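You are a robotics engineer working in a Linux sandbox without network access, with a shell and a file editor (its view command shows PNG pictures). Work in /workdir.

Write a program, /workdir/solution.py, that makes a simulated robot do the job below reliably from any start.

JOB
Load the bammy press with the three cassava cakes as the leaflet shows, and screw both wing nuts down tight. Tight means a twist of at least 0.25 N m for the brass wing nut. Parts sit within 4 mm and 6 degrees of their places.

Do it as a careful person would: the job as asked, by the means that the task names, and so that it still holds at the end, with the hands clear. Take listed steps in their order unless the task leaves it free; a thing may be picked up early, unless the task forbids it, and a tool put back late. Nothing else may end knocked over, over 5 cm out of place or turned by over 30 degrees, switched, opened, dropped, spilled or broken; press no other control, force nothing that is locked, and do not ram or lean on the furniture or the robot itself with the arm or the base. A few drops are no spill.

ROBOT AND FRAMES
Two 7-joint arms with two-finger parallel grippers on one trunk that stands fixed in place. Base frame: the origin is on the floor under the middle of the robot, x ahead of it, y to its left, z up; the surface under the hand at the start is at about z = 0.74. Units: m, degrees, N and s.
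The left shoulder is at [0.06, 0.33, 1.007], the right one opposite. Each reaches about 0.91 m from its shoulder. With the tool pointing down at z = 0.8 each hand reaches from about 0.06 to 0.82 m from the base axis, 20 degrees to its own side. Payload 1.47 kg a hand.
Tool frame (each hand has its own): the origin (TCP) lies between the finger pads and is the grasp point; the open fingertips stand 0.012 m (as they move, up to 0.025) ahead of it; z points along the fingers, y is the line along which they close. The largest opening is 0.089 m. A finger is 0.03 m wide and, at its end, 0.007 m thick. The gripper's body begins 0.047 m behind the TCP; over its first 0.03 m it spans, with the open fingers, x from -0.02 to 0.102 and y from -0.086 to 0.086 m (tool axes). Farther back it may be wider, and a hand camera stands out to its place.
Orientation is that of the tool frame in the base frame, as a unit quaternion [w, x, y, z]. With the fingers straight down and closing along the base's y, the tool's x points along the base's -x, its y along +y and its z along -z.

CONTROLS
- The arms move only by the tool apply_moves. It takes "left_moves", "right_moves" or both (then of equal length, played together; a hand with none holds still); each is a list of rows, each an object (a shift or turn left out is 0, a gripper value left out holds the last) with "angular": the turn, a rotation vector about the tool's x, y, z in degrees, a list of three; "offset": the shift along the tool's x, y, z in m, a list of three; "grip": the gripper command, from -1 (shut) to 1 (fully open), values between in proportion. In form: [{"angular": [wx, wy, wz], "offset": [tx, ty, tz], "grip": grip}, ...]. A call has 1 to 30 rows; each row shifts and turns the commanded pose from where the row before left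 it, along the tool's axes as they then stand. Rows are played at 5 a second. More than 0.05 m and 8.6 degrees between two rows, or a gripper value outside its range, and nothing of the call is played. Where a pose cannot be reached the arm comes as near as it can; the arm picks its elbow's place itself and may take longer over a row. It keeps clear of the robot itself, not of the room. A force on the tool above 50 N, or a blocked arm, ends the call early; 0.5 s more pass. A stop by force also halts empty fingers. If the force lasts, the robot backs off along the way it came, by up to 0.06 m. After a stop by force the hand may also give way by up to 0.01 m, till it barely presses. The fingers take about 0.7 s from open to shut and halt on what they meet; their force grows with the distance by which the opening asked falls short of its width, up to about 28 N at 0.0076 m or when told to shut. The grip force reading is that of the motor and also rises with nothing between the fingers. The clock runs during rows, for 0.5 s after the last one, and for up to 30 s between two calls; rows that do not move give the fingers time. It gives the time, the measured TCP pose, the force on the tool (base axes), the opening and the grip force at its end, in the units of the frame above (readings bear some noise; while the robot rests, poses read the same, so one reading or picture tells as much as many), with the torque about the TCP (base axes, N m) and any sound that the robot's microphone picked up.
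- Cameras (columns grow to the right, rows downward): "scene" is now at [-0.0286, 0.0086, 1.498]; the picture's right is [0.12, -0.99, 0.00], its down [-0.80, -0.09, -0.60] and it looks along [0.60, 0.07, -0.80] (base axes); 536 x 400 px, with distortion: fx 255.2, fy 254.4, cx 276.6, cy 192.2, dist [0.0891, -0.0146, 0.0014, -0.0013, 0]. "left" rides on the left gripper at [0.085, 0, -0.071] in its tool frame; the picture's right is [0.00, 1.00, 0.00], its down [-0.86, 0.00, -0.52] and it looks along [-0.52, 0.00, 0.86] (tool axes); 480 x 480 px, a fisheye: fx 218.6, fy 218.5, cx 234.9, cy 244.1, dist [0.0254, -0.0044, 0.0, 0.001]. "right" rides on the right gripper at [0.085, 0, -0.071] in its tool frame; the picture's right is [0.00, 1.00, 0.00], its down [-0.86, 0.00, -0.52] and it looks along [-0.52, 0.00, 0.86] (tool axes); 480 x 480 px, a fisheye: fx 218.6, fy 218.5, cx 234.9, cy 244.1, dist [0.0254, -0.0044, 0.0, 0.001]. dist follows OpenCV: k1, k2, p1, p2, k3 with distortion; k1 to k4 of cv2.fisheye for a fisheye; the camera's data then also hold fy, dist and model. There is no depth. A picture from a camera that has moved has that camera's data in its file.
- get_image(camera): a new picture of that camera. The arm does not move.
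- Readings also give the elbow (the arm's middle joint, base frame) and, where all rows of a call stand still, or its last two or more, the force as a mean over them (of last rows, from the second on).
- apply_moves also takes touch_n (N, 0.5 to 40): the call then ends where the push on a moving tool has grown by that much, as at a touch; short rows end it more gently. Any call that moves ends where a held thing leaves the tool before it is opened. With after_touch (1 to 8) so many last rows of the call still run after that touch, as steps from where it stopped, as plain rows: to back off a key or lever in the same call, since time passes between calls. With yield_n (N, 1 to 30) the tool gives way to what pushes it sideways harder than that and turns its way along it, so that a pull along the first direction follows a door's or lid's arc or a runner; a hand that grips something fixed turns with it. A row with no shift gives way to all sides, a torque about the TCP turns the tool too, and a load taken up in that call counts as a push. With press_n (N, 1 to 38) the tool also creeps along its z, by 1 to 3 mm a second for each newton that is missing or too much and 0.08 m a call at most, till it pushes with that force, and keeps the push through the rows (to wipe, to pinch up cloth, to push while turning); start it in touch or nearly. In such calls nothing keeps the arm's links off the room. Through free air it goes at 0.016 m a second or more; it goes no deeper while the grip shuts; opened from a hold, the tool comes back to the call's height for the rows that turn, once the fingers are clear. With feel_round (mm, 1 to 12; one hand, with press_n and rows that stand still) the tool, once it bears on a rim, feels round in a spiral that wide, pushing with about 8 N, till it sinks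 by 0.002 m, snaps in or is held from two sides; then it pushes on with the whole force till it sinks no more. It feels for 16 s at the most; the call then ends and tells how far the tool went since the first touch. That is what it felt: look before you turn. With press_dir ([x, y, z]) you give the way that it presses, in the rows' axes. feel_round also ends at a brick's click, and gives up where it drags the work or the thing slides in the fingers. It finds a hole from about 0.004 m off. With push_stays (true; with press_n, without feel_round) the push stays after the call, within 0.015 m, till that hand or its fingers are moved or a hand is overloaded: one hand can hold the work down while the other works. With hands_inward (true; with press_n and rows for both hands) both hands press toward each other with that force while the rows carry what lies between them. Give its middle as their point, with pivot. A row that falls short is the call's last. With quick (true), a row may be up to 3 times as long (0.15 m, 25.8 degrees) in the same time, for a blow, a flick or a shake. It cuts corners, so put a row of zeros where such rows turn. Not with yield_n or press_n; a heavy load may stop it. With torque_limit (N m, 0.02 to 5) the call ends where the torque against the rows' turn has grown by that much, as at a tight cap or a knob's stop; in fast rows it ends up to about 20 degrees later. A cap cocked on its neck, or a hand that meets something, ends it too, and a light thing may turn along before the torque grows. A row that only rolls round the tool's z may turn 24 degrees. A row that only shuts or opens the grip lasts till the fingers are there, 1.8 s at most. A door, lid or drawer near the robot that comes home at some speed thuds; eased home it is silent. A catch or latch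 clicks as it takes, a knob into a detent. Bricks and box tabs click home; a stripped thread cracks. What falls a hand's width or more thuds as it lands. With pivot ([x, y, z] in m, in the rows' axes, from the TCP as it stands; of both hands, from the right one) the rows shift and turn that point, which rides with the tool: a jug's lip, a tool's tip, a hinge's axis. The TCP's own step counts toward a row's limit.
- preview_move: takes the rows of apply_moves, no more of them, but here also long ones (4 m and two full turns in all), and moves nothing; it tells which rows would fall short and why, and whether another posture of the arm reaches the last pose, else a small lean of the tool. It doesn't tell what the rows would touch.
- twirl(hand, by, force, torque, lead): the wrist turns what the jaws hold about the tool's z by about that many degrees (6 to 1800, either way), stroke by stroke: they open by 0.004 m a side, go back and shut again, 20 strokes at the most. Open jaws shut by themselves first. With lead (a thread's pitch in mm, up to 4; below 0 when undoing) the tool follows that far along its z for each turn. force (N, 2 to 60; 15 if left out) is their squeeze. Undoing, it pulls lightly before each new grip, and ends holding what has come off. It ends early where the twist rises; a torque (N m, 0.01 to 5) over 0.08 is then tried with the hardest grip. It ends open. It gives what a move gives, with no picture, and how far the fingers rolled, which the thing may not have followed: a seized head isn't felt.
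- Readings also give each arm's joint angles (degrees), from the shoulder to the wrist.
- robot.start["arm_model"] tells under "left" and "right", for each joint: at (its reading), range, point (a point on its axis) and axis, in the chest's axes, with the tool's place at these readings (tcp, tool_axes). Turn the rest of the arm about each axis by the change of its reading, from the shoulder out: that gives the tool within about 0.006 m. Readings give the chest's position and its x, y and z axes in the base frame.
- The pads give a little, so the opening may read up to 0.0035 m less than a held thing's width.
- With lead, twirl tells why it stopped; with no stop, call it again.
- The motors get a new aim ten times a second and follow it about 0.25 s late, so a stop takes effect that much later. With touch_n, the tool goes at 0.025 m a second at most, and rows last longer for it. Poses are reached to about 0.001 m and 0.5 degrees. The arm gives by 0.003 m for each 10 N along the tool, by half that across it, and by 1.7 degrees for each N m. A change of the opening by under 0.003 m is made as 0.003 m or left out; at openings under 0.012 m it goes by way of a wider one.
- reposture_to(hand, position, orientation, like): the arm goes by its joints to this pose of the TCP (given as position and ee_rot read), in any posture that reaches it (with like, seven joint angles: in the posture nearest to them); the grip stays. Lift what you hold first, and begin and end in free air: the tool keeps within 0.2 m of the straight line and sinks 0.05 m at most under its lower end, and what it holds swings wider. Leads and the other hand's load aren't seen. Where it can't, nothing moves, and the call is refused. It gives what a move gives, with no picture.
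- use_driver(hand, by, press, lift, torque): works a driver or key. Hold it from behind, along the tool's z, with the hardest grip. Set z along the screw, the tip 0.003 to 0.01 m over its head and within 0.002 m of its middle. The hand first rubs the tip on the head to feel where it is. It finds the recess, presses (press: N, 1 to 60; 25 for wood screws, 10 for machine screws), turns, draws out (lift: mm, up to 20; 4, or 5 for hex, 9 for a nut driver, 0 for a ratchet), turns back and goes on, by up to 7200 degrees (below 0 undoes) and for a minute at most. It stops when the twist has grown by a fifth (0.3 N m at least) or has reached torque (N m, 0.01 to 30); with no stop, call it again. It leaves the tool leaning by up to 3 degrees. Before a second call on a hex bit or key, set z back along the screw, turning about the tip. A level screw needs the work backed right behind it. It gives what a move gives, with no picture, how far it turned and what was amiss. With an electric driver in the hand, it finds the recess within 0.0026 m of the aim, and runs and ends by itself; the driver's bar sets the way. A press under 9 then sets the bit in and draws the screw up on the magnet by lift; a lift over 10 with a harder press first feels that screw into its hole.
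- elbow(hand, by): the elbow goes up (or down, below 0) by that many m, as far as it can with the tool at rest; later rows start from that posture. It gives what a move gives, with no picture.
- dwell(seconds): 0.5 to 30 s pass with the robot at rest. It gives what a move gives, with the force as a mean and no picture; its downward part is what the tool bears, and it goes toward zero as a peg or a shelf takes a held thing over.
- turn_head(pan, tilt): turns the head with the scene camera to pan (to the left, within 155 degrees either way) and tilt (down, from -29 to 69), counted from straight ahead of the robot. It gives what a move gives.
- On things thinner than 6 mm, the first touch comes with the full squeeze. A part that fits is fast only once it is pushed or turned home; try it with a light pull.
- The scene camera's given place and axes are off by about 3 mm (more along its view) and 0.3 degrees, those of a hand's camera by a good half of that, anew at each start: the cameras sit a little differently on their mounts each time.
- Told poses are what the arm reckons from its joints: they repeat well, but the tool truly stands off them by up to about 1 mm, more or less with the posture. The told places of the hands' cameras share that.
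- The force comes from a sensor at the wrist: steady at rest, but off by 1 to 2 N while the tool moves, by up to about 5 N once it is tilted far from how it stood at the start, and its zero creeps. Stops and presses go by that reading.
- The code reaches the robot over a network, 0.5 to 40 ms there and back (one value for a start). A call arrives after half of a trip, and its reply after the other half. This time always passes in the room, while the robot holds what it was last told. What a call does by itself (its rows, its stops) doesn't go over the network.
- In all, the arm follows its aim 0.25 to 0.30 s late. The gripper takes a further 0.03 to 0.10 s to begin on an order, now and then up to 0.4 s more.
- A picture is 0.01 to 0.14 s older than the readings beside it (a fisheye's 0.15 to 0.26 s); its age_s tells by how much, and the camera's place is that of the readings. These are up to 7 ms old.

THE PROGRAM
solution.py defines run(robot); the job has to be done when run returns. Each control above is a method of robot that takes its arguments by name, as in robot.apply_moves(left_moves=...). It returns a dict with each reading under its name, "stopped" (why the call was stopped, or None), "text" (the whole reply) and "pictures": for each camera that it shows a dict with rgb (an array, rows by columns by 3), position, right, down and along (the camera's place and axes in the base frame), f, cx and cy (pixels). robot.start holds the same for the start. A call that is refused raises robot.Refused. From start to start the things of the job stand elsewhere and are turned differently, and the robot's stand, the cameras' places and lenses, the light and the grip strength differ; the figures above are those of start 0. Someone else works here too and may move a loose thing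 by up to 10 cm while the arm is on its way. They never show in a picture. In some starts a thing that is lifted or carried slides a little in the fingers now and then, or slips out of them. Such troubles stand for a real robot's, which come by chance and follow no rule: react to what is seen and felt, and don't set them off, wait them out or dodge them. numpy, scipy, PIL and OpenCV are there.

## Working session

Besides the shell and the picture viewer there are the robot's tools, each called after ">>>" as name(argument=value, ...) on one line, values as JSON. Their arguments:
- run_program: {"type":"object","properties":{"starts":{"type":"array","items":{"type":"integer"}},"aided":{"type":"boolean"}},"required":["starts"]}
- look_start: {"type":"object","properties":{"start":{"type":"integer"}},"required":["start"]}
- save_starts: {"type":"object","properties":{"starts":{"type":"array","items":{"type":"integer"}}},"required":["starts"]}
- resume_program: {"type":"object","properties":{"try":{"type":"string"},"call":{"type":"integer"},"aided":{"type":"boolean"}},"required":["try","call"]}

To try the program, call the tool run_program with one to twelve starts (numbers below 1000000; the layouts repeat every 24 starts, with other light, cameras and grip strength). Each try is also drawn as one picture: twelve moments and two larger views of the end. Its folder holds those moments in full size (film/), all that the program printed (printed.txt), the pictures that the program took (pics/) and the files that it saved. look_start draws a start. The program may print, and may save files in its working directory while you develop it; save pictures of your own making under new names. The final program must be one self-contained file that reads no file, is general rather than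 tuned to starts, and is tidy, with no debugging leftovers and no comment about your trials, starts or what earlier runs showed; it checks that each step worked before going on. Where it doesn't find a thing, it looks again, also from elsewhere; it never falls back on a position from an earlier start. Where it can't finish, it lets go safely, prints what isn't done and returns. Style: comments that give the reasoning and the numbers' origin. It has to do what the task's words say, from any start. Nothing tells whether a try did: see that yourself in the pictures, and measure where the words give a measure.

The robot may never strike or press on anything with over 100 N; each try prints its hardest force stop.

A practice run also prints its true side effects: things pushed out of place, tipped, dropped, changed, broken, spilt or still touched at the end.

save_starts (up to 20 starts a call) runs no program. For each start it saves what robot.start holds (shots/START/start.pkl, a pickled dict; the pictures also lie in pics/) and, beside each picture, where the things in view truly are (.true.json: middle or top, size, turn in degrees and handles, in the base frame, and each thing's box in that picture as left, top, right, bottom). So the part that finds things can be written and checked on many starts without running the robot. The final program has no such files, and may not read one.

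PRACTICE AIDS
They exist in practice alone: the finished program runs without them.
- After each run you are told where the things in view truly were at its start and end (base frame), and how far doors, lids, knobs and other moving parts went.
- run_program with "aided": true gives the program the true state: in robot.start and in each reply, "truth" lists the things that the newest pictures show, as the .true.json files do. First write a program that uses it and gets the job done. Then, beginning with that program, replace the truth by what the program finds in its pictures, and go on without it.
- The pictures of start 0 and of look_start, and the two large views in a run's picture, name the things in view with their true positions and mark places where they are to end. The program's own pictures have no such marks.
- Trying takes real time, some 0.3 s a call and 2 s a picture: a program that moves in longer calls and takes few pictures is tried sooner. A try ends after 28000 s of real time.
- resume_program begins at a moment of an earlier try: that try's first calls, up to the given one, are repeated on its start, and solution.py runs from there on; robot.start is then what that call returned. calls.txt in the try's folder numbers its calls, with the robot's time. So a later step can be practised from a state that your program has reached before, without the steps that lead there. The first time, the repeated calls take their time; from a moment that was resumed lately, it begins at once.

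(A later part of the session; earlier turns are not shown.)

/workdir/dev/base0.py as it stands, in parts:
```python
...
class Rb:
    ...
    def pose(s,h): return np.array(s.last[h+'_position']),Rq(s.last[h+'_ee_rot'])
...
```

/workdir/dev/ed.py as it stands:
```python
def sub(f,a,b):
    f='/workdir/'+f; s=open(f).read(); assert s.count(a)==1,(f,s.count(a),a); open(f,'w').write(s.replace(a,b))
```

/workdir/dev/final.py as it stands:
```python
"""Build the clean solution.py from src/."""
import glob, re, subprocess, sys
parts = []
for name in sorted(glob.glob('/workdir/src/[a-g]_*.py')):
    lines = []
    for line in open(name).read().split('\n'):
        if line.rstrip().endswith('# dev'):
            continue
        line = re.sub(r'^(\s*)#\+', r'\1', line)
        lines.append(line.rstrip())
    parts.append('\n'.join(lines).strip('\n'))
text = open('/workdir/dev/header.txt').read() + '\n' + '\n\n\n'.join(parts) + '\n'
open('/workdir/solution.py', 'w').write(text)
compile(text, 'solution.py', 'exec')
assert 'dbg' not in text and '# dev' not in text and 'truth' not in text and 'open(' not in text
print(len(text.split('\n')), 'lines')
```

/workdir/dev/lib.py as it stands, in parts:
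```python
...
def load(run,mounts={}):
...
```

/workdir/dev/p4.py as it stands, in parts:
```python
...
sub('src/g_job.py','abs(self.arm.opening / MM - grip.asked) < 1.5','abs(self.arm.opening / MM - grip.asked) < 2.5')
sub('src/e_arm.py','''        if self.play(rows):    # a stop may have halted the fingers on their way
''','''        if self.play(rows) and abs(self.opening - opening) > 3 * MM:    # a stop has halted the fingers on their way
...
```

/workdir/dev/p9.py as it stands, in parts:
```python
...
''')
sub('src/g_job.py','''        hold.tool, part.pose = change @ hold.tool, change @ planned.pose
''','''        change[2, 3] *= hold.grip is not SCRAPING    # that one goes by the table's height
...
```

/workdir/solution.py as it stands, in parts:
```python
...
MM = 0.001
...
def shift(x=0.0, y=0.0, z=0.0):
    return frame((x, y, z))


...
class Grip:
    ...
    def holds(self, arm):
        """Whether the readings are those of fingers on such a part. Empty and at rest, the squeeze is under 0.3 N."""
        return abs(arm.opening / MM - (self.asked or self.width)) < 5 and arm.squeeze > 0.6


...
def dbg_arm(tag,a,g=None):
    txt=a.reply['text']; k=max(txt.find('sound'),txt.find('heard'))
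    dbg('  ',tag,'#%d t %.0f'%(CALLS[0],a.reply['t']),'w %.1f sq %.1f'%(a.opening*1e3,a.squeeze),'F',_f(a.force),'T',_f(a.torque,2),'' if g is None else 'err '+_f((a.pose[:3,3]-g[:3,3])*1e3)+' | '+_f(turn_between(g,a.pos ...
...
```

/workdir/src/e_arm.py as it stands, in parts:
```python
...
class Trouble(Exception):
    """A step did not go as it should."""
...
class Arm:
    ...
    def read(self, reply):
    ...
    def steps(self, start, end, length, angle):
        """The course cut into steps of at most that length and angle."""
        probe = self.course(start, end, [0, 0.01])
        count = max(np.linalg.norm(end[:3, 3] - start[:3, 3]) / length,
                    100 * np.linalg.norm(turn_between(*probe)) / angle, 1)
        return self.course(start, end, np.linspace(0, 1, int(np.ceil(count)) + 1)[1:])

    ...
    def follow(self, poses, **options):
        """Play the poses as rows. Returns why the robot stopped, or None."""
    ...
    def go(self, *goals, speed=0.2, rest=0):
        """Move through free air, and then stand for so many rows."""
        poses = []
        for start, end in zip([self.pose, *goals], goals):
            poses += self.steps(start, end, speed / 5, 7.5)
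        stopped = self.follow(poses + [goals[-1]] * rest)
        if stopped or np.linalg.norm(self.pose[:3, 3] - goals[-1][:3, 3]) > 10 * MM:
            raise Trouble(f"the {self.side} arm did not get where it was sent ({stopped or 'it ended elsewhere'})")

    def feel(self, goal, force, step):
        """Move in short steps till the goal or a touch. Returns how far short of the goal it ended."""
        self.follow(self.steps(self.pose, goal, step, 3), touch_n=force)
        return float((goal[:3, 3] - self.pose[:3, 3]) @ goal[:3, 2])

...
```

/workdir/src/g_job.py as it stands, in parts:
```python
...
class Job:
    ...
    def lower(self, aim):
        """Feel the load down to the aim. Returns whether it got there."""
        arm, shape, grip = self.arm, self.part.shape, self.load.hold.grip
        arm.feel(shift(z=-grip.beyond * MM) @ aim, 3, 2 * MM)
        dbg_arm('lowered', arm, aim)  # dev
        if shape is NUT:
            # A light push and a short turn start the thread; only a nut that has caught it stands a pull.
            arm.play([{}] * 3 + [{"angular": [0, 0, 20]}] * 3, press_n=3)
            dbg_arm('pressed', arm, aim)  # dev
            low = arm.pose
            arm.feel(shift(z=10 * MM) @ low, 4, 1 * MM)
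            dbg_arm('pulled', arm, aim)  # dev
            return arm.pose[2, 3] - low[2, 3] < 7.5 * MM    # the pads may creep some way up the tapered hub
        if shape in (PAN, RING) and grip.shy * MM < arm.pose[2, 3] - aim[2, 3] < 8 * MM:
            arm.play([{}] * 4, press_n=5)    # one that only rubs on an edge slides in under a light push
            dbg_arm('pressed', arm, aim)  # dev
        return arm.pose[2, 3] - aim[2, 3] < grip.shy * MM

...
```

```bash
cd /workdir; python - <<'E'
exec(open('dev/ed.py').read())
sub('src/g_job.py','''            low = arm.pose
            arm.feel(shift(z=10 * MM) @ low, 4, 1 * MM)
            dbg_arm('pulled', arm, aim)  # dev
            return arm.pose[2, 3] - low[2, 3] < 7.5 * MM    # the pads may creep some way up the tapered hub
''','''            stopped = arm.follow(arm.steps(arm.pose, shift(z=10 * MM) @ arm.pose, 1 * MM, 3), touch_n=4)
            dbg_arm('pulled', arm, aim)  # dev
            if not grip.holds(arm):
                raise Trouble("the fingers have slid off the nut's tapered hub")
            return bool(stopped)
''')
sub('src/e_arm.py','''            raise Trouble(f"the {self.side} arm did not get where it was sent ({stopped or 'it ended elsewhere'})")''','''            raise Trouble(f"the {self.side} arm did not get where it was sent ({stopped or 'no stop was told'})")''')
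E
sed -n '/def lower/,/def sits/p' src/g_job.py; python dev/final.py; awk 'length>120 {print FNR": "length": "$0}' solution.py; cp solution.py dev/clean_v4.py; diff dev/clean_v3.py dev/clean_v4.py
```

```text
    def lower(self, aim):
        """Feel the load down to the aim. Returns whether it got there."""
        arm, shape, grip = self.arm, self.part.shape, self.load.hold.grip
        arm.feel(shift(z=-grip.beyond * MM) @ aim, 3, 2 * MM)
        dbg_arm('lowered', arm, aim)  # dev
        if shape is NUT:
            # A light push and a short turn start the thread; only a nut that has caught it stands a pull.
            arm.play([{}] * 3 + [{"angular": [0, 0, 20]}] * 3, press_n=3)
            dbg_arm('pressed', arm, aim)  # dev
            stopped = arm.follow(arm.steps(arm.pose, shift(z=10 * MM) @ arm.pose, 1 * MM, 3), touch_n=4)
            dbg_arm('pulled', arm, aim)  # dev
            if not grip.holds(arm):
                raise Trouble("the fingers have slid off the nut's tapered hub")
            return bool(stopped)
        if shape in (PAN, RING) and grip.shy * MM < arm.pose[2, 3] - aim[2, 3] < 8 * MM:
            arm.play([{}] * 4, press_n=5)    # one that only rubs on an edge slides in under a light push
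            dbg_arm('pressed', arm, aim)  # dev
        return arm.pose[2, 3] - aim[2, 3] < grip.shy * MM

    def sits(self, place, views):
1774 lines
899c899
<             raise Trouble(f"the {self.side} arm did not get where it was sent ({stopped})")
---
>             raise Trouble(f"the {self.side} arm did not get where it was sent ({stopped or 'no stop was told'})")
1545,1547c1545,1548
<             low = arm.pose
<             arm.feel(shift(z=10 * MM) @ low, 4, 1 * MM)
<             return arm.pose[2, 3] - low[2, 3] < 5 * MM
---
>             stopped = arm.follow(arm.steps(arm.pose, shift(z=10 * MM) @ arm.pose, 1 * MM, 3), touch_n=4)
>             if not grip.holds(arm):
>                 raise Trouble("the fingers have slid off the nut's tapered hub")
>             return bool(stopped)
```

>>> run_program(starts=[244,245,246,247,248,249,250,251,252,253,254,255], aided=false)

```text
start 244: the program ran to its end; ended at 905 s after 621 calls; force stops 0; side effects: none; picture: runs/044_start244/film.png
truly, at the start (base frame, m): drip pan middle [0.539, 0.564, 0.749], turned -88.0 degrees; pierced ring middle [0.641, 0.674, 0.759], turned 144.0 degrees; cassava cake middle [0.496, 0.249, 0.751], turned 28.0 degrees; wooden plunger middle [0.413, 0.189, 0.763], turned 96.0 degrees; pierced ring middle [0.64, 0.522, 0.759], turned -5.0 degrees; cassava cake middle [0.45, -0.246, 0.751], turned -79.0 degrees; wooden plunger middle [0.651, -0.271, 0.763], turned 100.0 degrees; pierced ring middle [0.739, 0.408, 0.759], turned -150.0 degrees; cassava cake middle [0.667, -0.073, 0.751], turned 134.0 degrees; wooden plunger middle [0.802, 0.006, 0.763], turned -40.0 degrees; press bar middle [0.822, 0.527, 0.751], turned -90.0 degrees; brass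 wing nut middle [0.341, 0.332, 0.752], turned 170.0 degrees; brass wing nut middle [0.697, 0.165, 0.752], turned -101.0 degrees; cassava board middle [0.538, -0.115, 0.746], turned -90.0 degrees
truly, at the end (base frame, m): drip pan middle [0.587, 0.22, 0.779], turned -90.0 degrees; pierced ring middle [0.588, 0.297, 0.793], turned -36.0 degrees; wooden plunger middle [0.588, 0.298, 0.819], turned 156.0 degrees; pierced ring middle [0.588, 0.221, 0.793], turned -35.0 degrees; wooden plunger middle [0.585, 0.144, 0.819], turned -21.0 degrees; pierced ring middle [0.586, 0.144, 0.793], turned -95.0 degrees; cassava cake middle [0.587, 0.144, 0.785], turned -99.0 degrees; wooden plunger middle [0.588, 0.222, 0.819], turned 19.0 degrees; press bar middle [0.587, 0.219, 0.853], turned -90.0 degrees; brass wing nut middle [0.588, 0.368, 0.876], turned 85.0 degrees; brass wing nut middle [0.588, 0.072, 0.876], turned -124.0 degrees
Trying again: the left arm did not get where it was sent (stopped in row 8 (left hand): the held thing left the tool; the commanded pose is now the measured one).
The press is loaded and both wing nuts are tight.

start 245: the program ran to its end; ended at 1111 s after 764 calls; force stops 0; side effects: none; picture: runs/044_start245/film.png
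truly, at the start (base frame, m): drip pan middle [0.351, 0.256, 0.749], turned 70.0 degrees; pierced ring middle [0.565, 0.582, 0.759], turned 15.0 degrees; cassava cake middle [0.398, -0.232, 0.751], turned 64.0 degrees; wooden plunger middle [0.479, 0.228, 0.763], turned -79.0 degrees; pierced ring middle [0.56, 0.449, 0.759], turned 84.0 degrees; cassava cake middle [0.543, -0.287, 0.751], turned 24.0 degrees; wooden plunger middle [0.838, -0.128, 0.763], turned 26.0 degrees; pierced ring middle [0.679, 0.492, 0.759], turned 64.0 degrees; cassava cake middle [0.638, 0.005, 0.751], turned -144.0 degrees; wooden plunger middle [0.728, -0.151, 0.763], turned 67.0 degrees; press bar middle [0.757, 0.271, 0.751], turned -90.0 degrees; brass wing nut middle [0.468, 0.605, 0.752], turned -123.0 degrees; brass wing nut middle [0.729, 0.043, 0.752], turned 55.0 degrees; cassava board middle [0.46, -0.132, 0.746], turned -85.0 degrees
truly, at the end (base frame, m): drip pan middle [0.588, 0.22, 0.779], turned 90.0 degrees; pierced ring middle [0.589, 0.296, 0.793], turned -165.0 degrees; wooden plunger middle [0.588, 0.297, 0.819], turned -19.0 degrees; pierced ring middle [0.588, 0.144, 0.793], turned -142.0 degrees; wooden plunger middle [0.588, 0.22, 0.819], turned 82.0 degrees; pierced ring middle [0.588, 0.221, 0.793], turned 34.0 degrees; wooden plunger middle [0.589, 0.143, 0.819], turned -54.0 degrees; press bar middle [0.588, 0.22, 0.853], turned -90.0 degrees; brass wing nut middle [0.588, 0.368, 0.876], turned -93.0 degrees; brass wing nut middle [0.588, 0.072, 0.876], turned 56.0 degrees
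Trying again: the left arm did not get where it was sent (stopped in row 3 (left hand): the held thing left the tool; the commanded pose is now the measured one).
Trying again: the cake is not where it was.
Trying again: the left arm did not get where it was sent (stopped in row 11 (left hand): the held thing left the tool; the commanded pose is now the measured one).
The press is loaded and both wing nuts are tight.

start 246: the program ran to its end; ended at 1040 s after 701 calls; force stops 0; side effects: none; picture: runs/044_start246/film.png
truly, at the start (base frame, m): drip pan middle [0.377, 0.502, 0.749], turned 160.0 degrees; pierced ring middle [0.714, 0.693, 0.759], turned 168.0 degrees; cassava cake middle [0.59, -0.23, 0.763], turned -101.0 degrees; wooden plunger middle [0.705, 0.067, 0.763], turned -113.0 degrees; pierced ring middle [0.756, 0.554, 0.759], turned 37.0 degrees; cassava cake middle [0.805, -0.072, 0.751], turned 30.0 degrees; wooden plunger middle [0.361, -0.012, 0.763], turned 46.0 degrees; pierced ring middle [0.796, 0.385, 0.759], turned 92.0 degrees; cassava cake middle [0.489, -0.287, 0.757], turned 165.0 degrees; wooden plunger middle [0.685, -0.286, 0.763], turned -140.0 degrees; press bar middle [0.71, 0.287, 0.751], turned -88.0 degrees; brass wing nut middle [0.372, 0.27, 0.752], turned -146.0 degrees; brass wing nut middle [0.428, 0.123, 0.752], turned 91.0 degrees; cassava board middle [0.559, -0.152, 0.746], turned -95.0 degrees
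truly, at the end (base frame, m): drip pan middle [0.589, 0.22, 0.779], turned 90.0 degrees; pierced ring middle [0.589, 0.295, 0.793], turned 47.0 degrees; wooden plunger middle [0.59, 0.219, 0.819], turned -128.0 degrees; pierced ring middle [0.589, 0.22, 0.793], turned -54.0 degrees; wooden plunger middle [0.589, 0.294, 0.819], turned 44.0 degrees; pierced ring middle [0.589, 0.144, 0.793], turned -178.0 degrees; wooden plunger middle [0.59, 0.143, 0.819], turned 99.0 degrees; press bar middle [0.587, 0.22, 0.853], turned -90.0 degrees; brass wing nut middle [0.588, 0.368, 0.876], turned -90.0 degrees; brass wing nut middle [0.588, 0.072, 0.876], turned 59.0 degrees
The press is loaded and both wing nuts are tight.

start 247: the program ran to its end; ended at 1011 s after 703 calls; force stops 0; side effects: none; picture: runs/044_start247/film.png
truly, at the start (base frame, m): drip pan middle [0.378, 0.271, 0.749], turned -92.0 degrees; pierced ring middle [0.81, 0.59, 0.759], turned -153.0 degrees; cassava cake middle [0.487, -0.004, 0.751], turned -42.0 degrees; wooden plunger middle [0.811, -0.083, 0.763], turned 95.0 degrees; pierced ring middle [0.559, 0.369, 0.759], turned 58.0 degrees; cassava cake middle [0.755, -0.322, 0.751], turned 23.0 degrees; wooden plunger middle [0.659, -0.327, 0.763], turned -66.0 degrees; pierced ring middle [0.723, 0.308, 0.759], turned -141.0 degrees; cassava cake middle [0.591, -0.233, 0.759], turned -5.0 degrees; wooden plunger middle [0.337, -0.14, 0.763], turned -61.0 degrees; press bar middle [0.71, 0.078, 0.751], turned -81.0 degrees; brass wing nut middle [0.701, 0.393, 0.752], turned -134.0 degrees; brass wing nut middle [0.66, -0.145, 0.752], turned 18.0 degrees; cassava board middle [0.537, -0.218, 0.746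], turned -90.0 degrees
truly, at the end (base frame, m): drip pan middle [0.589, 0.12, 0.779], turned -90.0 degrees; pierced ring middle [0.59, 0.044, 0.793], turned -78.0 degrees; wooden plunger middle [0.59, 0.044, 0.819], turned -27.0 degrees; pierced ring middle [0.588, 0.12, 0.793], turned 1.0 degrees; wooden plunger middle [0.588, 0.12, 0.819], turned 57.0 degrees; pierced ring middle [0.59, 0.196, 0.793], turned 69.0 degrees; wooden plunger middle [0.589, 0.196, 0.819], turned -60.0 degrees; press bar middle [0.588, 0.119, 0.853], turned -90.0 degrees; brass wing nut middle [0.588, 0.268, 0.876], turned -107.0 degrees; brass wing nut middle [0.588, -0.028, 0.876], turned -108.0 degrees; cassava board middle [0.537, -0.218, 0.746], turned -90.0 degrees
Trying again: the left arm did not get where it was sent (stopped in row 11 (left hand): the held thing left the tool; the commanded pose is now the measured one).
Trying again: the right arm did not get where it was sent (stopped in row 22 (right hand): the held thing left the tool; the commanded pose is now the measured one).
The press is loaded and both wing nuts are tight.

start 248: the program ran to its end; ended at 950 s after 657 calls; force stops 0; side effects: none; picture: runs/044_start248/film.png
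truly, at the start (base frame, m): drip pan middle [0.38, 0.365, 0.749], turned -81.0 degrees; pierced ring middle [0.742, 0.257, 0.759], turned 178.0 degrees; cassava cake middle [0.403, -0.192, 0.763], turned -71.0 degrees; wooden plunger middle [0.837, -0.271, 0.763], turned -173.0 degrees; pierced ring middle [0.53, 0.393, 0.759], turned -75.0 degrees; cassava cake middle [0.502, 0.013, 0.751], turned -61.0 degrees; wooden plunger middle [0.378, 0.063, 0.763], turned -178.0 degrees; pierced ring middle [0.646, 0.317, 0.759], turned -158.0 degrees; cassava cake middle [0.653, -0.426, 0.751], turned 145.0 degrees; wooden plunger middle [0.751, -0.358, 0.763], turned 145.0 degrees; press bar middle [0.799, -0.029, 0.751], turned 87.0 degrees; brass wing nut middle [0.702, 0.459, 0.752], turned -46.0 degrees; brass wing nut middle [0.701, -0.144, 0.752], turned 153.0 degrees; cassava board middle [0.468, -0.256, 0.746], turned -67.0 degrees
truly, at the end (base frame, m): drip pan middle [0.588, 0.07, 0.779], turned -90.0 degrees; pierced ring middle [0.587, -0.006, 0.793], turned -16.0 degrees; wooden plunger middle [0.587, -0.005, 0.819], turned -99.0 degrees; pierced ring middle [0.589, 0.145, 0.793], turned 123.0 degrees; wooden plunger middle [0.589, 0.145, 0.819], turned 61.0 degrees; pierced ring middle [0.588, 0.07, 0.793], turned -173.0 degrees; wooden plunger middle [0.587, 0.071, 0.819], turned -96.0 degrees; press bar middle [0.587, 0.071, 0.853], turned 90.0 degrees; brass wing nut middle [0.588, 0.218, 0.876], turned -105.0 degrees; brass wing nut middle [0.588, -0.078, 0.876], turned -93.0 degrees; cassava board middle [0.468, -0.256, 0.746], turned -67.0 degrees
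Trying again: the ring is not where it was.
Trying again: the left arm did not get where it was sent (stopped in row 3 (left hand): the held thing left the tool; the commanded pose is now the measured one).
Trying again: the right arm did not get where it was sent (no stop was told).
Trying again: the right arm did not get where it was sent (no stop was told).
The press is loaded and both wing nuts are tight.

start 249: the program ran to its end; ended at 1009 s after 675 calls; force stops 0; side effects: none; picture: runs/044_start249/film.png
truly, at the start (base frame, m): drip pan middle [0.54, 0.501, 0.749], turned 59.0 degrees; pierced ring middle [0.79, 0.545, 0.759], turned 58.0 degrees; cassava cake middle [0.499, -0.12, 0.758], turned 32.0 degrees; wooden plunger middle [0.705, -0.305, 0.763], turned 100.0 degrees; pierced ring middle [0.724, 0.361, 0.759], turned -41.0 degrees; cassava cake middle [0.594, -0.163, 0.758], turned 33.0 degrees; wooden plunger middle [0.317, -0.145, 0.763], turned -51.0 degrees; pierced ring middle [0.412, 0.046, 0.759], turned -86.0 degrees; cassava cake middle [0.568, -0.392, 0.763], turned -170.0 degrees; wooden plunger middle [0.766, -0.108, 0.763], turned -73.0 degrees; press bar middle [0.738, 0.115, 0.751], turned -83.0 degrees; brass wing nut middle [0.585, 0.303, 0.752], turned 11.0 degrees; brass wing nut middle [0.74, -0.228, 0.752], turned 2.0 degrees; cassava board middle [0.538, -0.265, 0.746], turned -90.0 degrees
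truly, at the end (base frame, m): drip pan middle [0.588, 0.07, 0.779], turned 90.0 degrees; pierced ring middle [0.588, 0.07, 0.793], turned -16.0 degrees; wooden plunger middle [0.587, 0.071, 0.819], turned -138.0 degrees; pierced ring middle [0.589, -0.006, 0.793], turned 111.0 degrees; wooden plunger middle [0.588, 0.147, 0.819], turned -155.0 degrees; pierced ring middle [0.588, 0.147, 0.793], turned 155.0 degrees; wooden plunger middle [0.589, -0.005, 0.819], turned 0.0 degrees; press bar middle [0.587, 0.069, 0.853], turned -90.0 degrees; brass wing nut middle [0.588, 0.218, 0.876], turned 77.0 degrees; brass wing nut middle [0.588, -0.078, 0.876], turned 113.0 degrees; cassava board middle [0.538, -0.265, 0.746], turned -90.0 degrees
Trying again: the ring is not where it was.
The press is loaded and both wing nuts are tight.

start 250: the program ran to its end; ended at 1243 s after 809 calls; force stops 0; side effects: none; picture: runs/044_start250/film.png
truly, at the start (base frame, m): drip pan middle [0.461, 0.3, 0.749], turned 78.0 degrees; pierced ring middle [0.872, 0.451, 0.759], turned 62.0 degrees; cassava cake middle [0.64, -0.045, 0.76], turned -153.0 degrees; wooden plunger middle [0.747, -0.177, 0.763], turned 105.0 degrees; pierced ring middle [0.708, 0.521, 0.759], turned 63.0 degrees; cassava cake middle [0.774, -0.091, 0.751], turned 91.0 degrees; wooden plunger middle [0.514, 0.101, 0.763], turned 12.0 degrees; pierced ring middle [0.53, 0.513, 0.759], turned -173.0 degrees; cassava cake middle [0.538, 0.012, 0.751], turned -125.0 degrees; wooden plunger middle [0.669, -0.371, 0.763], turned 66.0 degrees; press bar middle [0.769, 0.194, 0.751], turned 87.0 degrees; brass wing nut middle [0.682, 0.411, 0.752], turned -138.0 degrees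; brass wing nut middle [0.865, -0.148, 0.752], turned -158.0 degrees; cassava board middle [0.591, -0.178, 0.746], turned -97.0 degrees
truly, at the end (base frame, m): drip pan middle [0.638, 0.17, 0.779], turned 89.0 degrees; pierced ring middle [0.637, 0.093, 0.793], turned 150.0 degrees; wooden plunger middle [0.638, 0.172, 0.819], turned 165.0 degrees; pierced ring middle [0.639, 0.245, 0.793], turned -118.0 degrees; wooden plunger middle [0.639, 0.245, 0.819], turned 11.0 degrees; pierced ring middle [0.638, 0.171, 0.793], turned 157.0 degrees; wooden plunger middle [0.637, 0.092, 0.819], turned -55.0 degrees; press bar middle [0.638, 0.17, 0.853], turned 90.0 degrees; brass wing nut middle [0.638, 0.318, 0.876], turned -118.0 degrees; brass wing nut middle [0.913, -0.13, 0.752], turned -169.0 degrees
Trying again: the fingers have slid off the nut's tapered hub.
Trying again: the nut did not come up with the hand.
Trying again: the fingers did not get round the nut.
Trying again: the fingers did not get round the nut.
Trying again: the fingers did not get round the nut.
Trying again: no nut can be taken.
Trying again: no nut can be taken.
Trying again: no nut can be taken.
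Trying again: no nut can be taken.
Trying again: no nut can be taken.
Trying again: no nut can be taken.
Trying again: no nut can be taken.
Trying again: no nut can be taken.
Trying again: no nut can be taken.
Trying again: no nut can be taken.
Trying again: no nut can be taken.
Trying again: no nut can be taken.
Not finished, as no nut could be put in its place. Still to be put in: nut.

start 251: the program ran to its end; ended at 910 s after 617 calls; force stops 0; side effects: none; picture: runs/044_start251/film.png
truly, at the start (base frame, m): drip pan middle [0.525, 0.368, 0.749], turned -4.0 degrees; pierced ring middle [0.8, 0.446, 0.759], turned 108.0 degrees; cassava cake middle [0.501, -0.325, 0.763], turned -12.0 degrees; wooden plunger middle [0.595, -0.179, 0.763], turned 153.0 degrees; pierced ring middle [0.54, 0.514, 0.759], turned -134.0 degrees; cassava cake middle [0.411, -0.282, 0.757], turned -25.0 degrees; wooden plunger middle [0.682, -0.234, 0.763], turned 163.0 degrees; pierced ring middle [0.456, 0.152, 0.759], turned -113.0 degrees; cassava cake middle [0.755, -0.302, 0.751], turned 94.0 degrees; wooden plunger middle [0.382, 0.051, 0.763], turned -32.0 degrees; press bar middle [0.746, 0.008, 0.751], turned 83.0 degrees; brass wing nut middle [0.744, 0.533, 0.752], turned 36.0 degrees; brass wing nut middle [0.702, -0.375, 0.752], turned 68.0 degrees; cassava board middle [0.475, -0.209, 0.746], turned -92.0 degrees
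truly, at the end (base frame, m): drip pan middle [0.588, 0.121, 0.779], turned -90.0 degrees; pierced ring middle [0.588, 0.045, 0.793], turned -163.0 degrees; wooden plunger middle [0.589, 0.119, 0.819], turned -87.0 degrees; pierced ring middle [0.589, 0.197, 0.793], turned -166.0 degrees; wooden plunger middle [0.589, 0.046, 0.819], turned 177.0 degrees; pierced ring middle [0.589, 0.12, 0.793], turned -114.0 degrees; wooden plunger middle [0.59, 0.198, 0.819], turned 29.0 degrees; press bar middle [0.588, 0.119, 0.853], turned 90.0 degrees; brass wing nut middle [0.588, 0.268, 0.876], turned 72.0 degrees; brass wing nut middle [0.588, -0.028, 0.876], turned 110.0 degrees; cassava board middle [0.475, -0.209, 0.746], turned -92.0 degrees
The press is loaded and both wing nuts are tight.

start 252: the program ran to its end; ended at 1130 s after 771 calls; force stops 0; side effects: none; picture: runs/044_start252/film.png
truly, at the start (base frame, m): drip pan middle [0.373, 0.432, 0.749], turned -70.0 degrees; pierced ring middle [0.689, 0.318, 0.759], turned 160.0 degrees; cassava cake middle [0.593, -0.177, 0.759], turned -48.0 degrees; wooden plunger middle [0.748, -0.241, 0.763], turned 47.0 degrees; pierced ring middle [0.382, 0.149, 0.759], turned 28.0 degrees; cassava cake middle [0.448, -0.398, 0.751], turned -101.0 degrees; wooden plunger middle [0.639, -0.391, 0.763], turned -80.0 degrees; pierced ring middle [0.694, 0.427, 0.759], turned -35.0 degrees; cassava cake middle [0.637, -0.481, 0.751], turned 102.0 degrees; wooden plunger middle [0.337, -0.296, 0.763], turned 2.0 degrees; press bar middle [0.746, 0.0, 0.751], turned -110.0 degrees; brass wing nut middle [0.543, 0.442, 0.752], turned -34.0 degrees; brass wing nut middle [0.825, -0.377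, 0.752], turned -45.0 degrees; cassava board middle [0.541, -0.303, 0.746], turned -89.0 degrees
truly, at the end (base frame, m): drip pan middle [0.588, 0.019, 0.779], turned -90.0 degrees; pierced ring middle [0.589, 0.019, 0.793], turned 146.0 degrees; wooden plunger middle [0.59, 0.096, 0.819], turned 63.0 degrees; pierced ring middle [0.588, -0.057, 0.793], turned -148.0 degrees; wooden plunger middle [0.588, -0.056, 0.819], turned -25.0 degrees; pierced ring middle [0.589, 0.095, 0.793], turned 146.0 degrees; wooden plunger middle [0.589, 0.02, 0.819], turned 15.0 degrees; press bar middle [0.587, 0.02, 0.853], turned -90.0 degrees; brass wing nut middle [0.588, 0.168, 0.876], turned 12.0 degrees; brass wing nut middle [0.588, -0.128, 0.876], turned -90.0 degrees; cassava board middle [0.54, -0.303, 0.746], turned -89.0 degrees
Trying again: the right arm did not get where it was sent (stopped in row 9 (right hand): the held thing left the tool; the commanded pose is now the measured one).
Trying again: the fingers have slid off the nut's tapered hub.
The press is loaded and both wing nuts are tight.

start 253: the program ran to its end; ended at 943 s after 651 calls; force stops 0; side effects: none; picture: runs/044_start253/film.png
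truly, at the start (base frame, m): drip pan middle [0.366, 0.389, 0.749], turned -45.0 degrees; pierced ring middle [0.594, 0.399, 0.759], turned 50.0 degrees; cassava cake middle [0.48, 0.046, 0.751], turned 153.0 degrees; wooden plunger middle [0.655, -0.152, 0.763], turned 98.0 degrees; pierced ring middle [0.571, 0.513, 0.759], turned -163.0 degrees; cassava cake middle [0.745, -0.212, 0.751], turned -44.0 degrees; wooden plunger middle [0.635, -0.344, 0.763], turned -65.0 degrees; pierced ring middle [0.803, 0.396, 0.759], turned -68.0 degrees; cassava cake middle [0.452, -0.284, 0.751], turned -44.0 degrees; wooden plunger middle [0.806, -0.037, 0.763], turned -117.0 degrees; press bar middle [0.698, 0.074, 0.751], turned -83.0 degrees; brass wing nut middle [0.827, 0.181, 0.752], turned -87.0 degrees; brass wing nut middle [0.631, -0.268, 0.752], turned 127.0 degrees; cassava board middle [0.538, -0.215, 0.746], turned -90.0 degrees
truly, at the end (base frame, m): drip pan middle [0.589, 0.121, 0.779], turned -90.0 degrees; pierced ring middle [0.589, 0.121, 0.793], turned 18.0 degrees; wooden plunger middle [0.588, 0.122, 0.819], turned -144.0 degrees; pierced ring middle [0.589, 0.196, 0.793], turned 168.0 degrees; wooden plunger middle [0.59, 0.046, 0.819], turned -49.0 degrees; pierced ring middle [0.59, 0.045, 0.793], turned 21.0 degrees; wooden plunger middle [0.59, 0.197, 0.819], turned -57.0 degrees; press bar middle [0.587, 0.119, 0.853], turned -90.0 degrees; brass wing nut middle [0.588, 0.268, 0.876], turned -10.0 degrees; brass wing nut middle [0.588, -0.028, 0.876], turned -109.0 degrees; cassava board middle [0.538, -0.215, 0.746], turned -90.0 degrees
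Trying again: the bar did not come up with the hand.
Trying again: the nut is not where it was.
The press is loaded and both wing nuts are tight.

start 254: the program ran to its end; ended at 927 s after 625 calls; force stops 0; side effects: none; picture: runs/044_start254/film.png
truly, at the start (base frame, m): drip pan middle [0.473, 0.503, 0.749], turned -116.0 degrees; pierced ring middle [0.821, 0.434, 0.759], turned 157.0 degrees; cassava cake middle [0.485, 0.091, 0.751], turned -88.0 degrees; wooden plunger middle [0.72, -0.198, 0.763], turned 146.0 degrees; pierced ring middle [0.474, 0.232, 0.759], turned 39.0 degrees; cassava cake middle [0.566, -0.34, 0.763], turned -116.0 degrees; wooden plunger middle [0.717, -0.38, 0.763], turned 63.0 degrees; pierced ring middle [0.667, 0.529, 0.759], turned -34.0 degrees; cassava cake middle [0.723, -0.277, 0.751], turned 100.0 degrees; wooden plunger middle [0.324, -0.277, 0.763], turned -22.0 degrees; press bar middle [0.684, 0.102, 0.751], turned -88.0 degrees; brass wing nut middle [0.719, 0.306, 0.752], turned 156.0 degrees; brass wing nut middle [0.771, 0.07, 0.752], turned 113.0 degrees; cassava board middle [0.557, -0.235, 0.746], turned -84.0 degrees
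truly, at the end (base frame, m): drip pan middle [0.589, 0.121, 0.779], turned -90.0 degrees; pierced ring middle [0.59, 0.045, 0.793], turned -99.0 degrees; wooden plunger middle [0.589, 0.12, 0.819], turned -95.0 degrees; pierced ring middle [0.589, 0.12, 0.793], turned 41.0 degrees; wooden plunger middle [0.589, 0.045, 0.819], turned 86.0 degrees; pierced ring middle [0.589, 0.197, 0.793], turned 146.0 degrees; wooden plunger middle [0.589, 0.196, 0.819], turned -114.0 degrees; press bar middle [0.588, 0.119, 0.853], turned -90.0 degrees; brass wing nut middle [0.588, 0.268, 0.876], turned -146.0 degrees; brass wing nut middle [0.588, -0.028, 0.876], turned -172.0 degrees; cassava board middle [0.557, -0.235, 0.746], turned -84.0 degrees
The press is loaded and both wing nuts are tight.

start 255: the program ran to its end; ended at 959 s after 667 calls; force stops 0; side effects: none; picture: runs/044_start255/film.png
truly, at the start (base frame, m): drip pan middle [0.397, 0.214, 0.749], turned 13.0 degrees; pierced ring middle [0.673, 0.413, 0.759], turned -92.0 degrees; cassava cake middle [0.483, -0.064, 0.751], turned -19.0 degrees; wooden plunger middle [0.65, -0.206, 0.763], turned 107.0 degrees; pierced ring middle [0.574, 0.431, 0.759], turned -82.0 degrees; cassava cake middle [0.646, -0.387, 0.751], turned -98.0 degrees; wooden plunger middle [0.426, -0.376, 0.763], turned 117.0 degrees; pierced ring middle [0.633, 0.317, 0.759], turned 80.0 degrees; cassava cake middle [0.766, -0.412, 0.751], turned 115.0 degrees; wooden plunger middle [0.799, -0.078, 0.763], turned 178.0 degrees; press bar middle [0.711, 0.016, 0.751], turned -88.0 degrees; brass wing nut middle [0.674, 0.23, 0.752], turned 145.0 degrees; brass wing nut middle [0.875, -0.207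, 0.752], turned 90.0 degrees; cassava board middle [0.538, -0.315, 0.746], turned -90.0 degrees
truly, at the end (base frame, m): drip pan middle [0.587, 0.02, 0.779], turned -90.0 degrees; pierced ring middle [0.588, 0.096, 0.793], turned 117.0 degrees; wooden plunger middle [0.589, 0.097, 0.819], turned 107.0 degrees; pierced ring middle [0.586, -0.056, 0.793], turned 100.0 degrees; wooden plunger middle [0.589, 0.02, 0.819], turned 132.0 degrees; pierced ring middle [0.588, 0.02, 0.793], turned 64.0 degrees; wooden plunger middle [0.586, -0.056, 0.819], turned -123.0 degrees; press bar middle [0.588, 0.019, 0.853], turned -90.0 degrees; brass wing nut middle [0.588, 0.168, 0.876], turned -116.0 degrees; brass wing nut middle [0.588, -0.128, 0.876], turned -120.0 degrees; cassava board middle [0.538, -0.315, 0.746], turned -90.0 degrees
Trying again: the left arm did not get where it was sent (stopped in row 15 (left hand): the held thing left the tool; the commanded pose is now the measured one).
Trying again: the left arm did not get where it was sent (stopped in row 3 (left hand): the held thing left the tool; the commanded pose is now the measured one).
The press is loaded and both wing nuts are tight.
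```

```bash
cd /workdir; cat > dev/seq.py <<'E'
"""dev: list a clean run's pictures with the TCP pose: run first [last]; sheet of given indices"""
import glob,json,sys,numpy as np,cv2
run='/workdir/runs/'+sys.argv[1]
L=[l.split() for l in open(run+'/calls.txt')]
files=[f for f in sorted(glob.glob(run+'/pics/*.json')) if 'scene' not in f and not f.split('/')[-1].startswith('000')]
C=np.array([[0,1,0],[-.86,0,-.52],[-.52,0,.86]]).T; C/=np.linalg.norm(C,axis=0)
k=0; seq=''; which=eval(sys.argv[2])
for n,t,_,name in L:
    if name=='get_image':
        p=json.load(open(files[k])); T=np.array([p['right'],p['down'],p['along']]).T@np.linalg.inv(C); tcp=np.array(p['position'])-T@np.array([.085,0,-.071])
        if k in which: print(k,'#'+n,t,seq if len(seq)<14 else '%d calls'%len(seq),files[k].split('_')[-1][0],(tcp*1e3).round(),'z',T[:,2].round(2),'y',T[:,1].round(2))
        k+=1; seq=''
    else: seq+=name[0]
if len(sys.argv)>3:
    ims=[]
    for i in eval(sys.argv[3]):
        im=cv2.resize(cv2.imread(files[i][:-4]+'png')[150:390,115:355],(300,300),interpolation=cv2.INTER_CUBIC); im=(255*(im/255.)**.75).astype(np.uint8); cv2.putText(im,str(i),(4,16),0,.6,(0,255,255),1); ims.append(im)
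    while len(ims)%5: ims.append(ims[0]*0)
    cv2.imwrite('/workdir/v/a.png',np.vstack([np.hstack(ims[i:i+5]) for i in range(0,len(ims),5)]))
E
python dev/seq.py 044_start250 'range(82,122)'; echo; python dev/seq.py 044_start248 'range(76,122)'
```

```text
82 #420 636.8 aaaad l [637.  92. 887.] z [ 0.  0. -1.] y [-1.    0.01 -0.  ]
83 #425 642.5 arad l [748. 195. 886.] z [ 0.15 -0.   -0.99] y [-0.99  0.06 -0.15]
84 #429 646.7 aad l [760. 194. 813.] z [ 0.15 -0.01 -0.99] y [-0.99  0.06 -0.15]
85 #435 654.6 aaaad l [767. 193. 795.] z [ 0.15 -0.   -0.99] y [-0.99  0.06 -0.15]
86 #444 673.7 aaaaarad l [521. 170. 886.] z [-0.01 -0.   -1.  ] y [-1.    0.01  0.01]
87 #448 677.9 aad l [523. 171. 810.] z [ 0.  0. -1.] y [-1.    0.01 -0.  ]
88 #454 685.8 aaaad l [523. 171. 789.] z [-0. -0. -1.] y [-1. -0.  0.]
89 #457 689.0 ad l [519. 168. 891.] z [-0.    0.01 -1.  ] y [-1. -0.  0.]
90 #463 700.3 aaaad l [637. 169. 912.] z [-0. -0. -1.] y [-1.  0.  0.]
91 #468 707.4 arad l [683. 410. 886.] z [-0. -0. -1.] y [ 0.69 -0.72 -0.  ]
92 #472 711.6 aad l [683. 410. 812.] z [ 0.01  0.   -1.  ] y [ 0.68 -0.74  0.  ]
93 #478 718.9 aaaad l [683. 409. 790.] z [-0.  0. -1.] y [ 0.68 -0.74 -0.  ]
94 #481 722.9 ad l [636. 318. 929.] z [-0.  0. -1.] y [ 1.   -0.03 -0.  ]
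95 #487 732.5 aaaad l [639. 317. 908.] z [ 0.01  0.   -1.  ] y [ 0.48 -0.88  0.  ]
96 #494 742.1 aaarad l [639. 316. 928.] z [ 0. -0. -1.] y [-0.89  0.45 -0.  ]
97 #499 749.5 arad l [638. 316. 929.] z [-0.  0. -1.] y [ 0.55 -0.83 -0.  ]
98 #504 770.7 arad l [639. 317. 943.] z [-0.  0. -1.] y [ 1.   -0.02 -0.  ]
99 #601 915.4 96 calls r [ 788. -165.  870.] z [ 0.58  0.12 -0.81] y [ 0.21 -0.98  0.01]
100 #605 919.4 aad r [ 833. -153.  809.] z [ 0.58  0.12 -0.81] y [ 0.2  -0.98 -0.  ]
101 #611 926.9 aaaad r [ 858. -149.  797.] z [ 0.58  0.11 -0.81] y [ 0.2  -0.98  0.01]
102 #613 928.0 d r [ 858. -149.  797.] z [ 0.58  0.11 -0.81] y [ 0.2  -0.98  0.01]
103 #620 936.9 aaarad r [ 701. -185.  929.] z [-0. -0. -1.] y [-0.38 -0.92  0.  ]
104 #625 944.6 arad r [ 701. -184.  930.] z [ 0. -0. -1.] y [ 0.79  0.61 -0.  ]
105 #630 953.9 arad r [ 795. -158.  870.] z [ 0.58  0.09 -0.81] y [ 0.17 -0.99  0.  ]
106 #634 958.7 aad r [ 838. -153.  810.] z [ 0.58  0.11 -0.81] y [ 0.19 -0.98 -0.  ]
107 #644 974.1 aaaaaarad r [ 701. -184.  930.] z [ 0.  0. -1.] y [-0.84 -0.55 -0.  ]
108 #649 981.5 arad r [ 702. -184.  930.] z [-0.  0. -1.] y [ 0.99 -0.13 -0.  ]
109 #654 989.9 arad r [ 788. -121.  850.] z [ 0.73 -0.16 -0.67] y [-0.21 -0.98  0.  ]
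110 #658 995.0 aad r [ 846. -166.  801.] z [ 0.62  0.4  -0.67] y [ 0.54 -0.84 -0.01]
111 #668 1010.6 aaaaaarad r [ 701. -184.  930.] z [-0.  0. -1.] y [-0.98  0.21  0.  ]
112 #673 1018.2 arad r [ 700. -183.  929.] z [-0.  0. -1.] y [ 0.74 -0.67 -0.  ]
113 #678 1026.8 arad r [ 799. -151.  851.] z [ 0.73  0.13 -0.67] y [ 0.17 -0.99  0.  ]
114 #682 1030.7 aad r [ 853. -141.  801.] z [ 0.73  0.15 -0.67] y [ 0.19 -0.98 -0.01]
115 #692 1045.5 aaaaaarad r [ 700. -179.  929.] z [-0. -0. -1.] y [-0.37 -0.93  0.  ]
116 #697 1053.3 arad r [ 700. -178.  929.] z [-0.  0. -1.] y [ 0.79  0.62 -0.  ]
117 #702 1063.0 arad r [ 700. -179.  930.] z [-0.  0. -1.] y [-0.84 -0.55  0.  ]
118 #707 1070.3 arad r [ 700. -178.  929.] z [-0.  0. -1.] y [ 0.99 -0.12 -0.  ]
119 #712 1079.8 arad r [ 700. -179.  929.] z [-0.   -0.01 -1.  ] y [-0.98  0.2   0.  ]
120 #717 1087.5 arad r [ 700. -179.  930.] z [-0.    0.01 -1.  ] y [ 0.75 -0.66 -0.01]
121 #722 1095.1 arad r [ 700. -179.  929.] z [-0. -0. -1.] y [-0.38 -0.93  0.  ]

76 #376 520.8 aaaad r [ 607. -177.  810.] z [ 0.  0. -1.] y [ 0.26 -0.97  0.  ]
77 #379 525.5 ad r [586.  -7. 878.] z [ 0.  0. -1.] y [ 1.   -0.01  0.  ]
78 #385 533.1 aaaad r [586.  -6. 887.] z [ 0. -0. -1.] y [ 1.   -0.01  0.  ]
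79 #390 538.9 arad r [752. -79. 881.] z [ 0.33  0.37 -0.87] y [ 0.94 -0.18  0.28]
80 #394 543.1 aad r [776. -53. 816.] z [ 0.33  0.37 -0.87] y [ 0.94 -0.18  0.28]
81 #400 550.9 aaaad r [791. -36. 802.] z [ 0.33  0.37 -0.87] y [ 0.94 -0.18  0.28]
82 #410 571.3 aaaaarrad l [711. 147. 885.] z [-0.  0. -1.] y [ 1.  0. -0.]
83 #414 575.4 aad l [715. 149. 811.] z [-0.  0. -1.] y [ 1.   -0.09 -0.  ]
84 #420 583.0 aaaad l [715. 148. 789.] z [-0.   -0.01 -1.  ] y [ 1.   -0.09 -0.  ]
85 #423 588.2 ad l [467.  69. 889.] z [ 0.  0. -1.] y [ 1. -0.  0.]
86 #429 599.3 aaaad l [587.  69. 913.] z [-0.  0. -1.] y [ 1.  0. -0.]
87 #434 605.3 arad l [703. 456. 886.] z [ 0. -0. -1.] y [0.92 0.38 0.  ]
88 #438 609.5 aad l [704. 458. 812.] z [ 0. -0. -1.] y [0.93 0.37 0.  ]
89 #444 616.7 aaaad l [705. 456. 791.] z [-0. -0. -1.] y [ 0.93  0.37 -0.  ]
90 #447 621.8 ad l [589. 216. 926.] z [-0. -0. -1.] y [ 0.98 -0.21 -0.  ]
91 #529 747.1 81 calls r [ 699. -146.  889.] z [ 0.01 -0.   -1.  ] y [-0.47 -0.88 -0.  ]
92 #533 751.4 aad r [ 700. -145.  813.] z [-0. -0. -1.] y [-0.46 -0.89  0.  ]
93 #539 758.5 aaaad r [ 700. -144.  792.] z [ 0. -0. -1.] y [-0.46 -0.89 -0.  ]
94 #542 765.0 ad r [586. -78. 925.] z [-0. -0. -1.] y [ 0.9   0.43 -0.  ]
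95 #549 775.2 aaaaad r [587. -79. 913.] z [-0.  0. -1.] y [ 0.82 -0.57 -0.  ]
96 #555 783.9 aarad r [586. -79. 929.] z [ 0.01  0.   -1.  ] y [-1.   -0.   -0.01]
97 #560 791.3 arad r [585. -79. 929.] z [-0.   -0.01 -1.  ] y [ 0.87 -0.49  0.  ]
98 #565 812.9 arad r [586. -78. 945.] z [ 0. -0. -1.] y [0.91 0.42 0.  ]
```

```bash
cd /workdir; python dev/seq.py 044_start250 '[]' '[99,100,101,103,104,105,106,107,108,109,110,111,113,114,115]'; cat dev/x_nut.py | head -60; cat dev/mkresume.py
```

```text
def run(robot):
    arm=Arm.__new__(Arm); arm.robot=robot; arm.side='right'; arm.sign=-1; arm.bias=np.eye(4); arm.mount=np.zeros(6); arm.shoulder=np.array([.06,-.33,1.007]); arm.read(robot.start)
    np.set_printoptions(precision=1,suppress=True)
    p0=arm.pose.copy()
    def p(tag):
        t=[t for t in robot.get_image(camera='right').get('truth',[]) if 'nut' in t['name'] and abs(t['centre'][1]-p0[1,3])<.03]
        print(tag,(arm.pose[:3,3]-p0[:3,3])*1e3,'F',arm.force,'w %.1f'%(arm.opening*1e3),(arm.reply['stopped'] or '')[:20],[(x['centre'],x['tilt']) for x in t])
    p('start')
    for k in range(3):
        arm.play([{"angular":[0,0,20]}]*2,press_n=3); p('turn40')
        low=arm.pose
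        arm.feel(shift(z=12*MM)@low,4,1*MM); p('pull')
        if arm.pose[2,3]-low[2,3]>5*MM:
            arm.feel(shift(z=-4*MM)@low,3,2*MM); p('down')
"""dev: print a snippet that restores the job's state as it was at a logged picture"""
import pickle,sys
run,n=sys.argv[1],int(sys.argv[2]); part=len(sys.argv)>3
L=pickle.load(open(f'/workdir/runs/{run}/log.pkl','rb'))[:n+1]
arms={l['hand']:(l['mount'].tolist(),l['bias'].tolist()) for l in L}
world=[(k,p.tolist(),f) for k,p,f in L[-1]['world']]
print(f'''
def survey(self):
    SH={{s.name:s for s in COUNT}}
    W=self.world=World.__new__(World); W.area=(np.array([.23,-.6]),np.array([1.09,.84])); W.failed=[]; W.things=[]
    for k,p,f in {world!r}:
        t=Thing(SH[k],np.array(p)); t.fixed=f; W.things.append(t)
    for arm in self.arms:
        arm.mount,arm.bias=map(np.array,{arms!r}[arm.side]); arm.read(arm.reply)
        if arm.side=={L[-1]["hand"]!r}: self.arm=arm
    self.press=W.of(PRESS)[0]
    self.vacant=[Thing(shape,self.press.pose@shift(x*MM,0,height*MM)) for shape,(height,spots) in STACK.items() for x in spots]
    for place in list(self.vacant):
        for t in W.of(place.shape):
            if t.fixed and apart(t.pose,place.pose)<.01: self.part=t; self.settle(place,t.pose)
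    self.part=min((t for t in W.things if not t.fixed),key=lambda t:apart(t.pose,self.arm.pose)) if {part} else None
Job.survey=survey
''')
```

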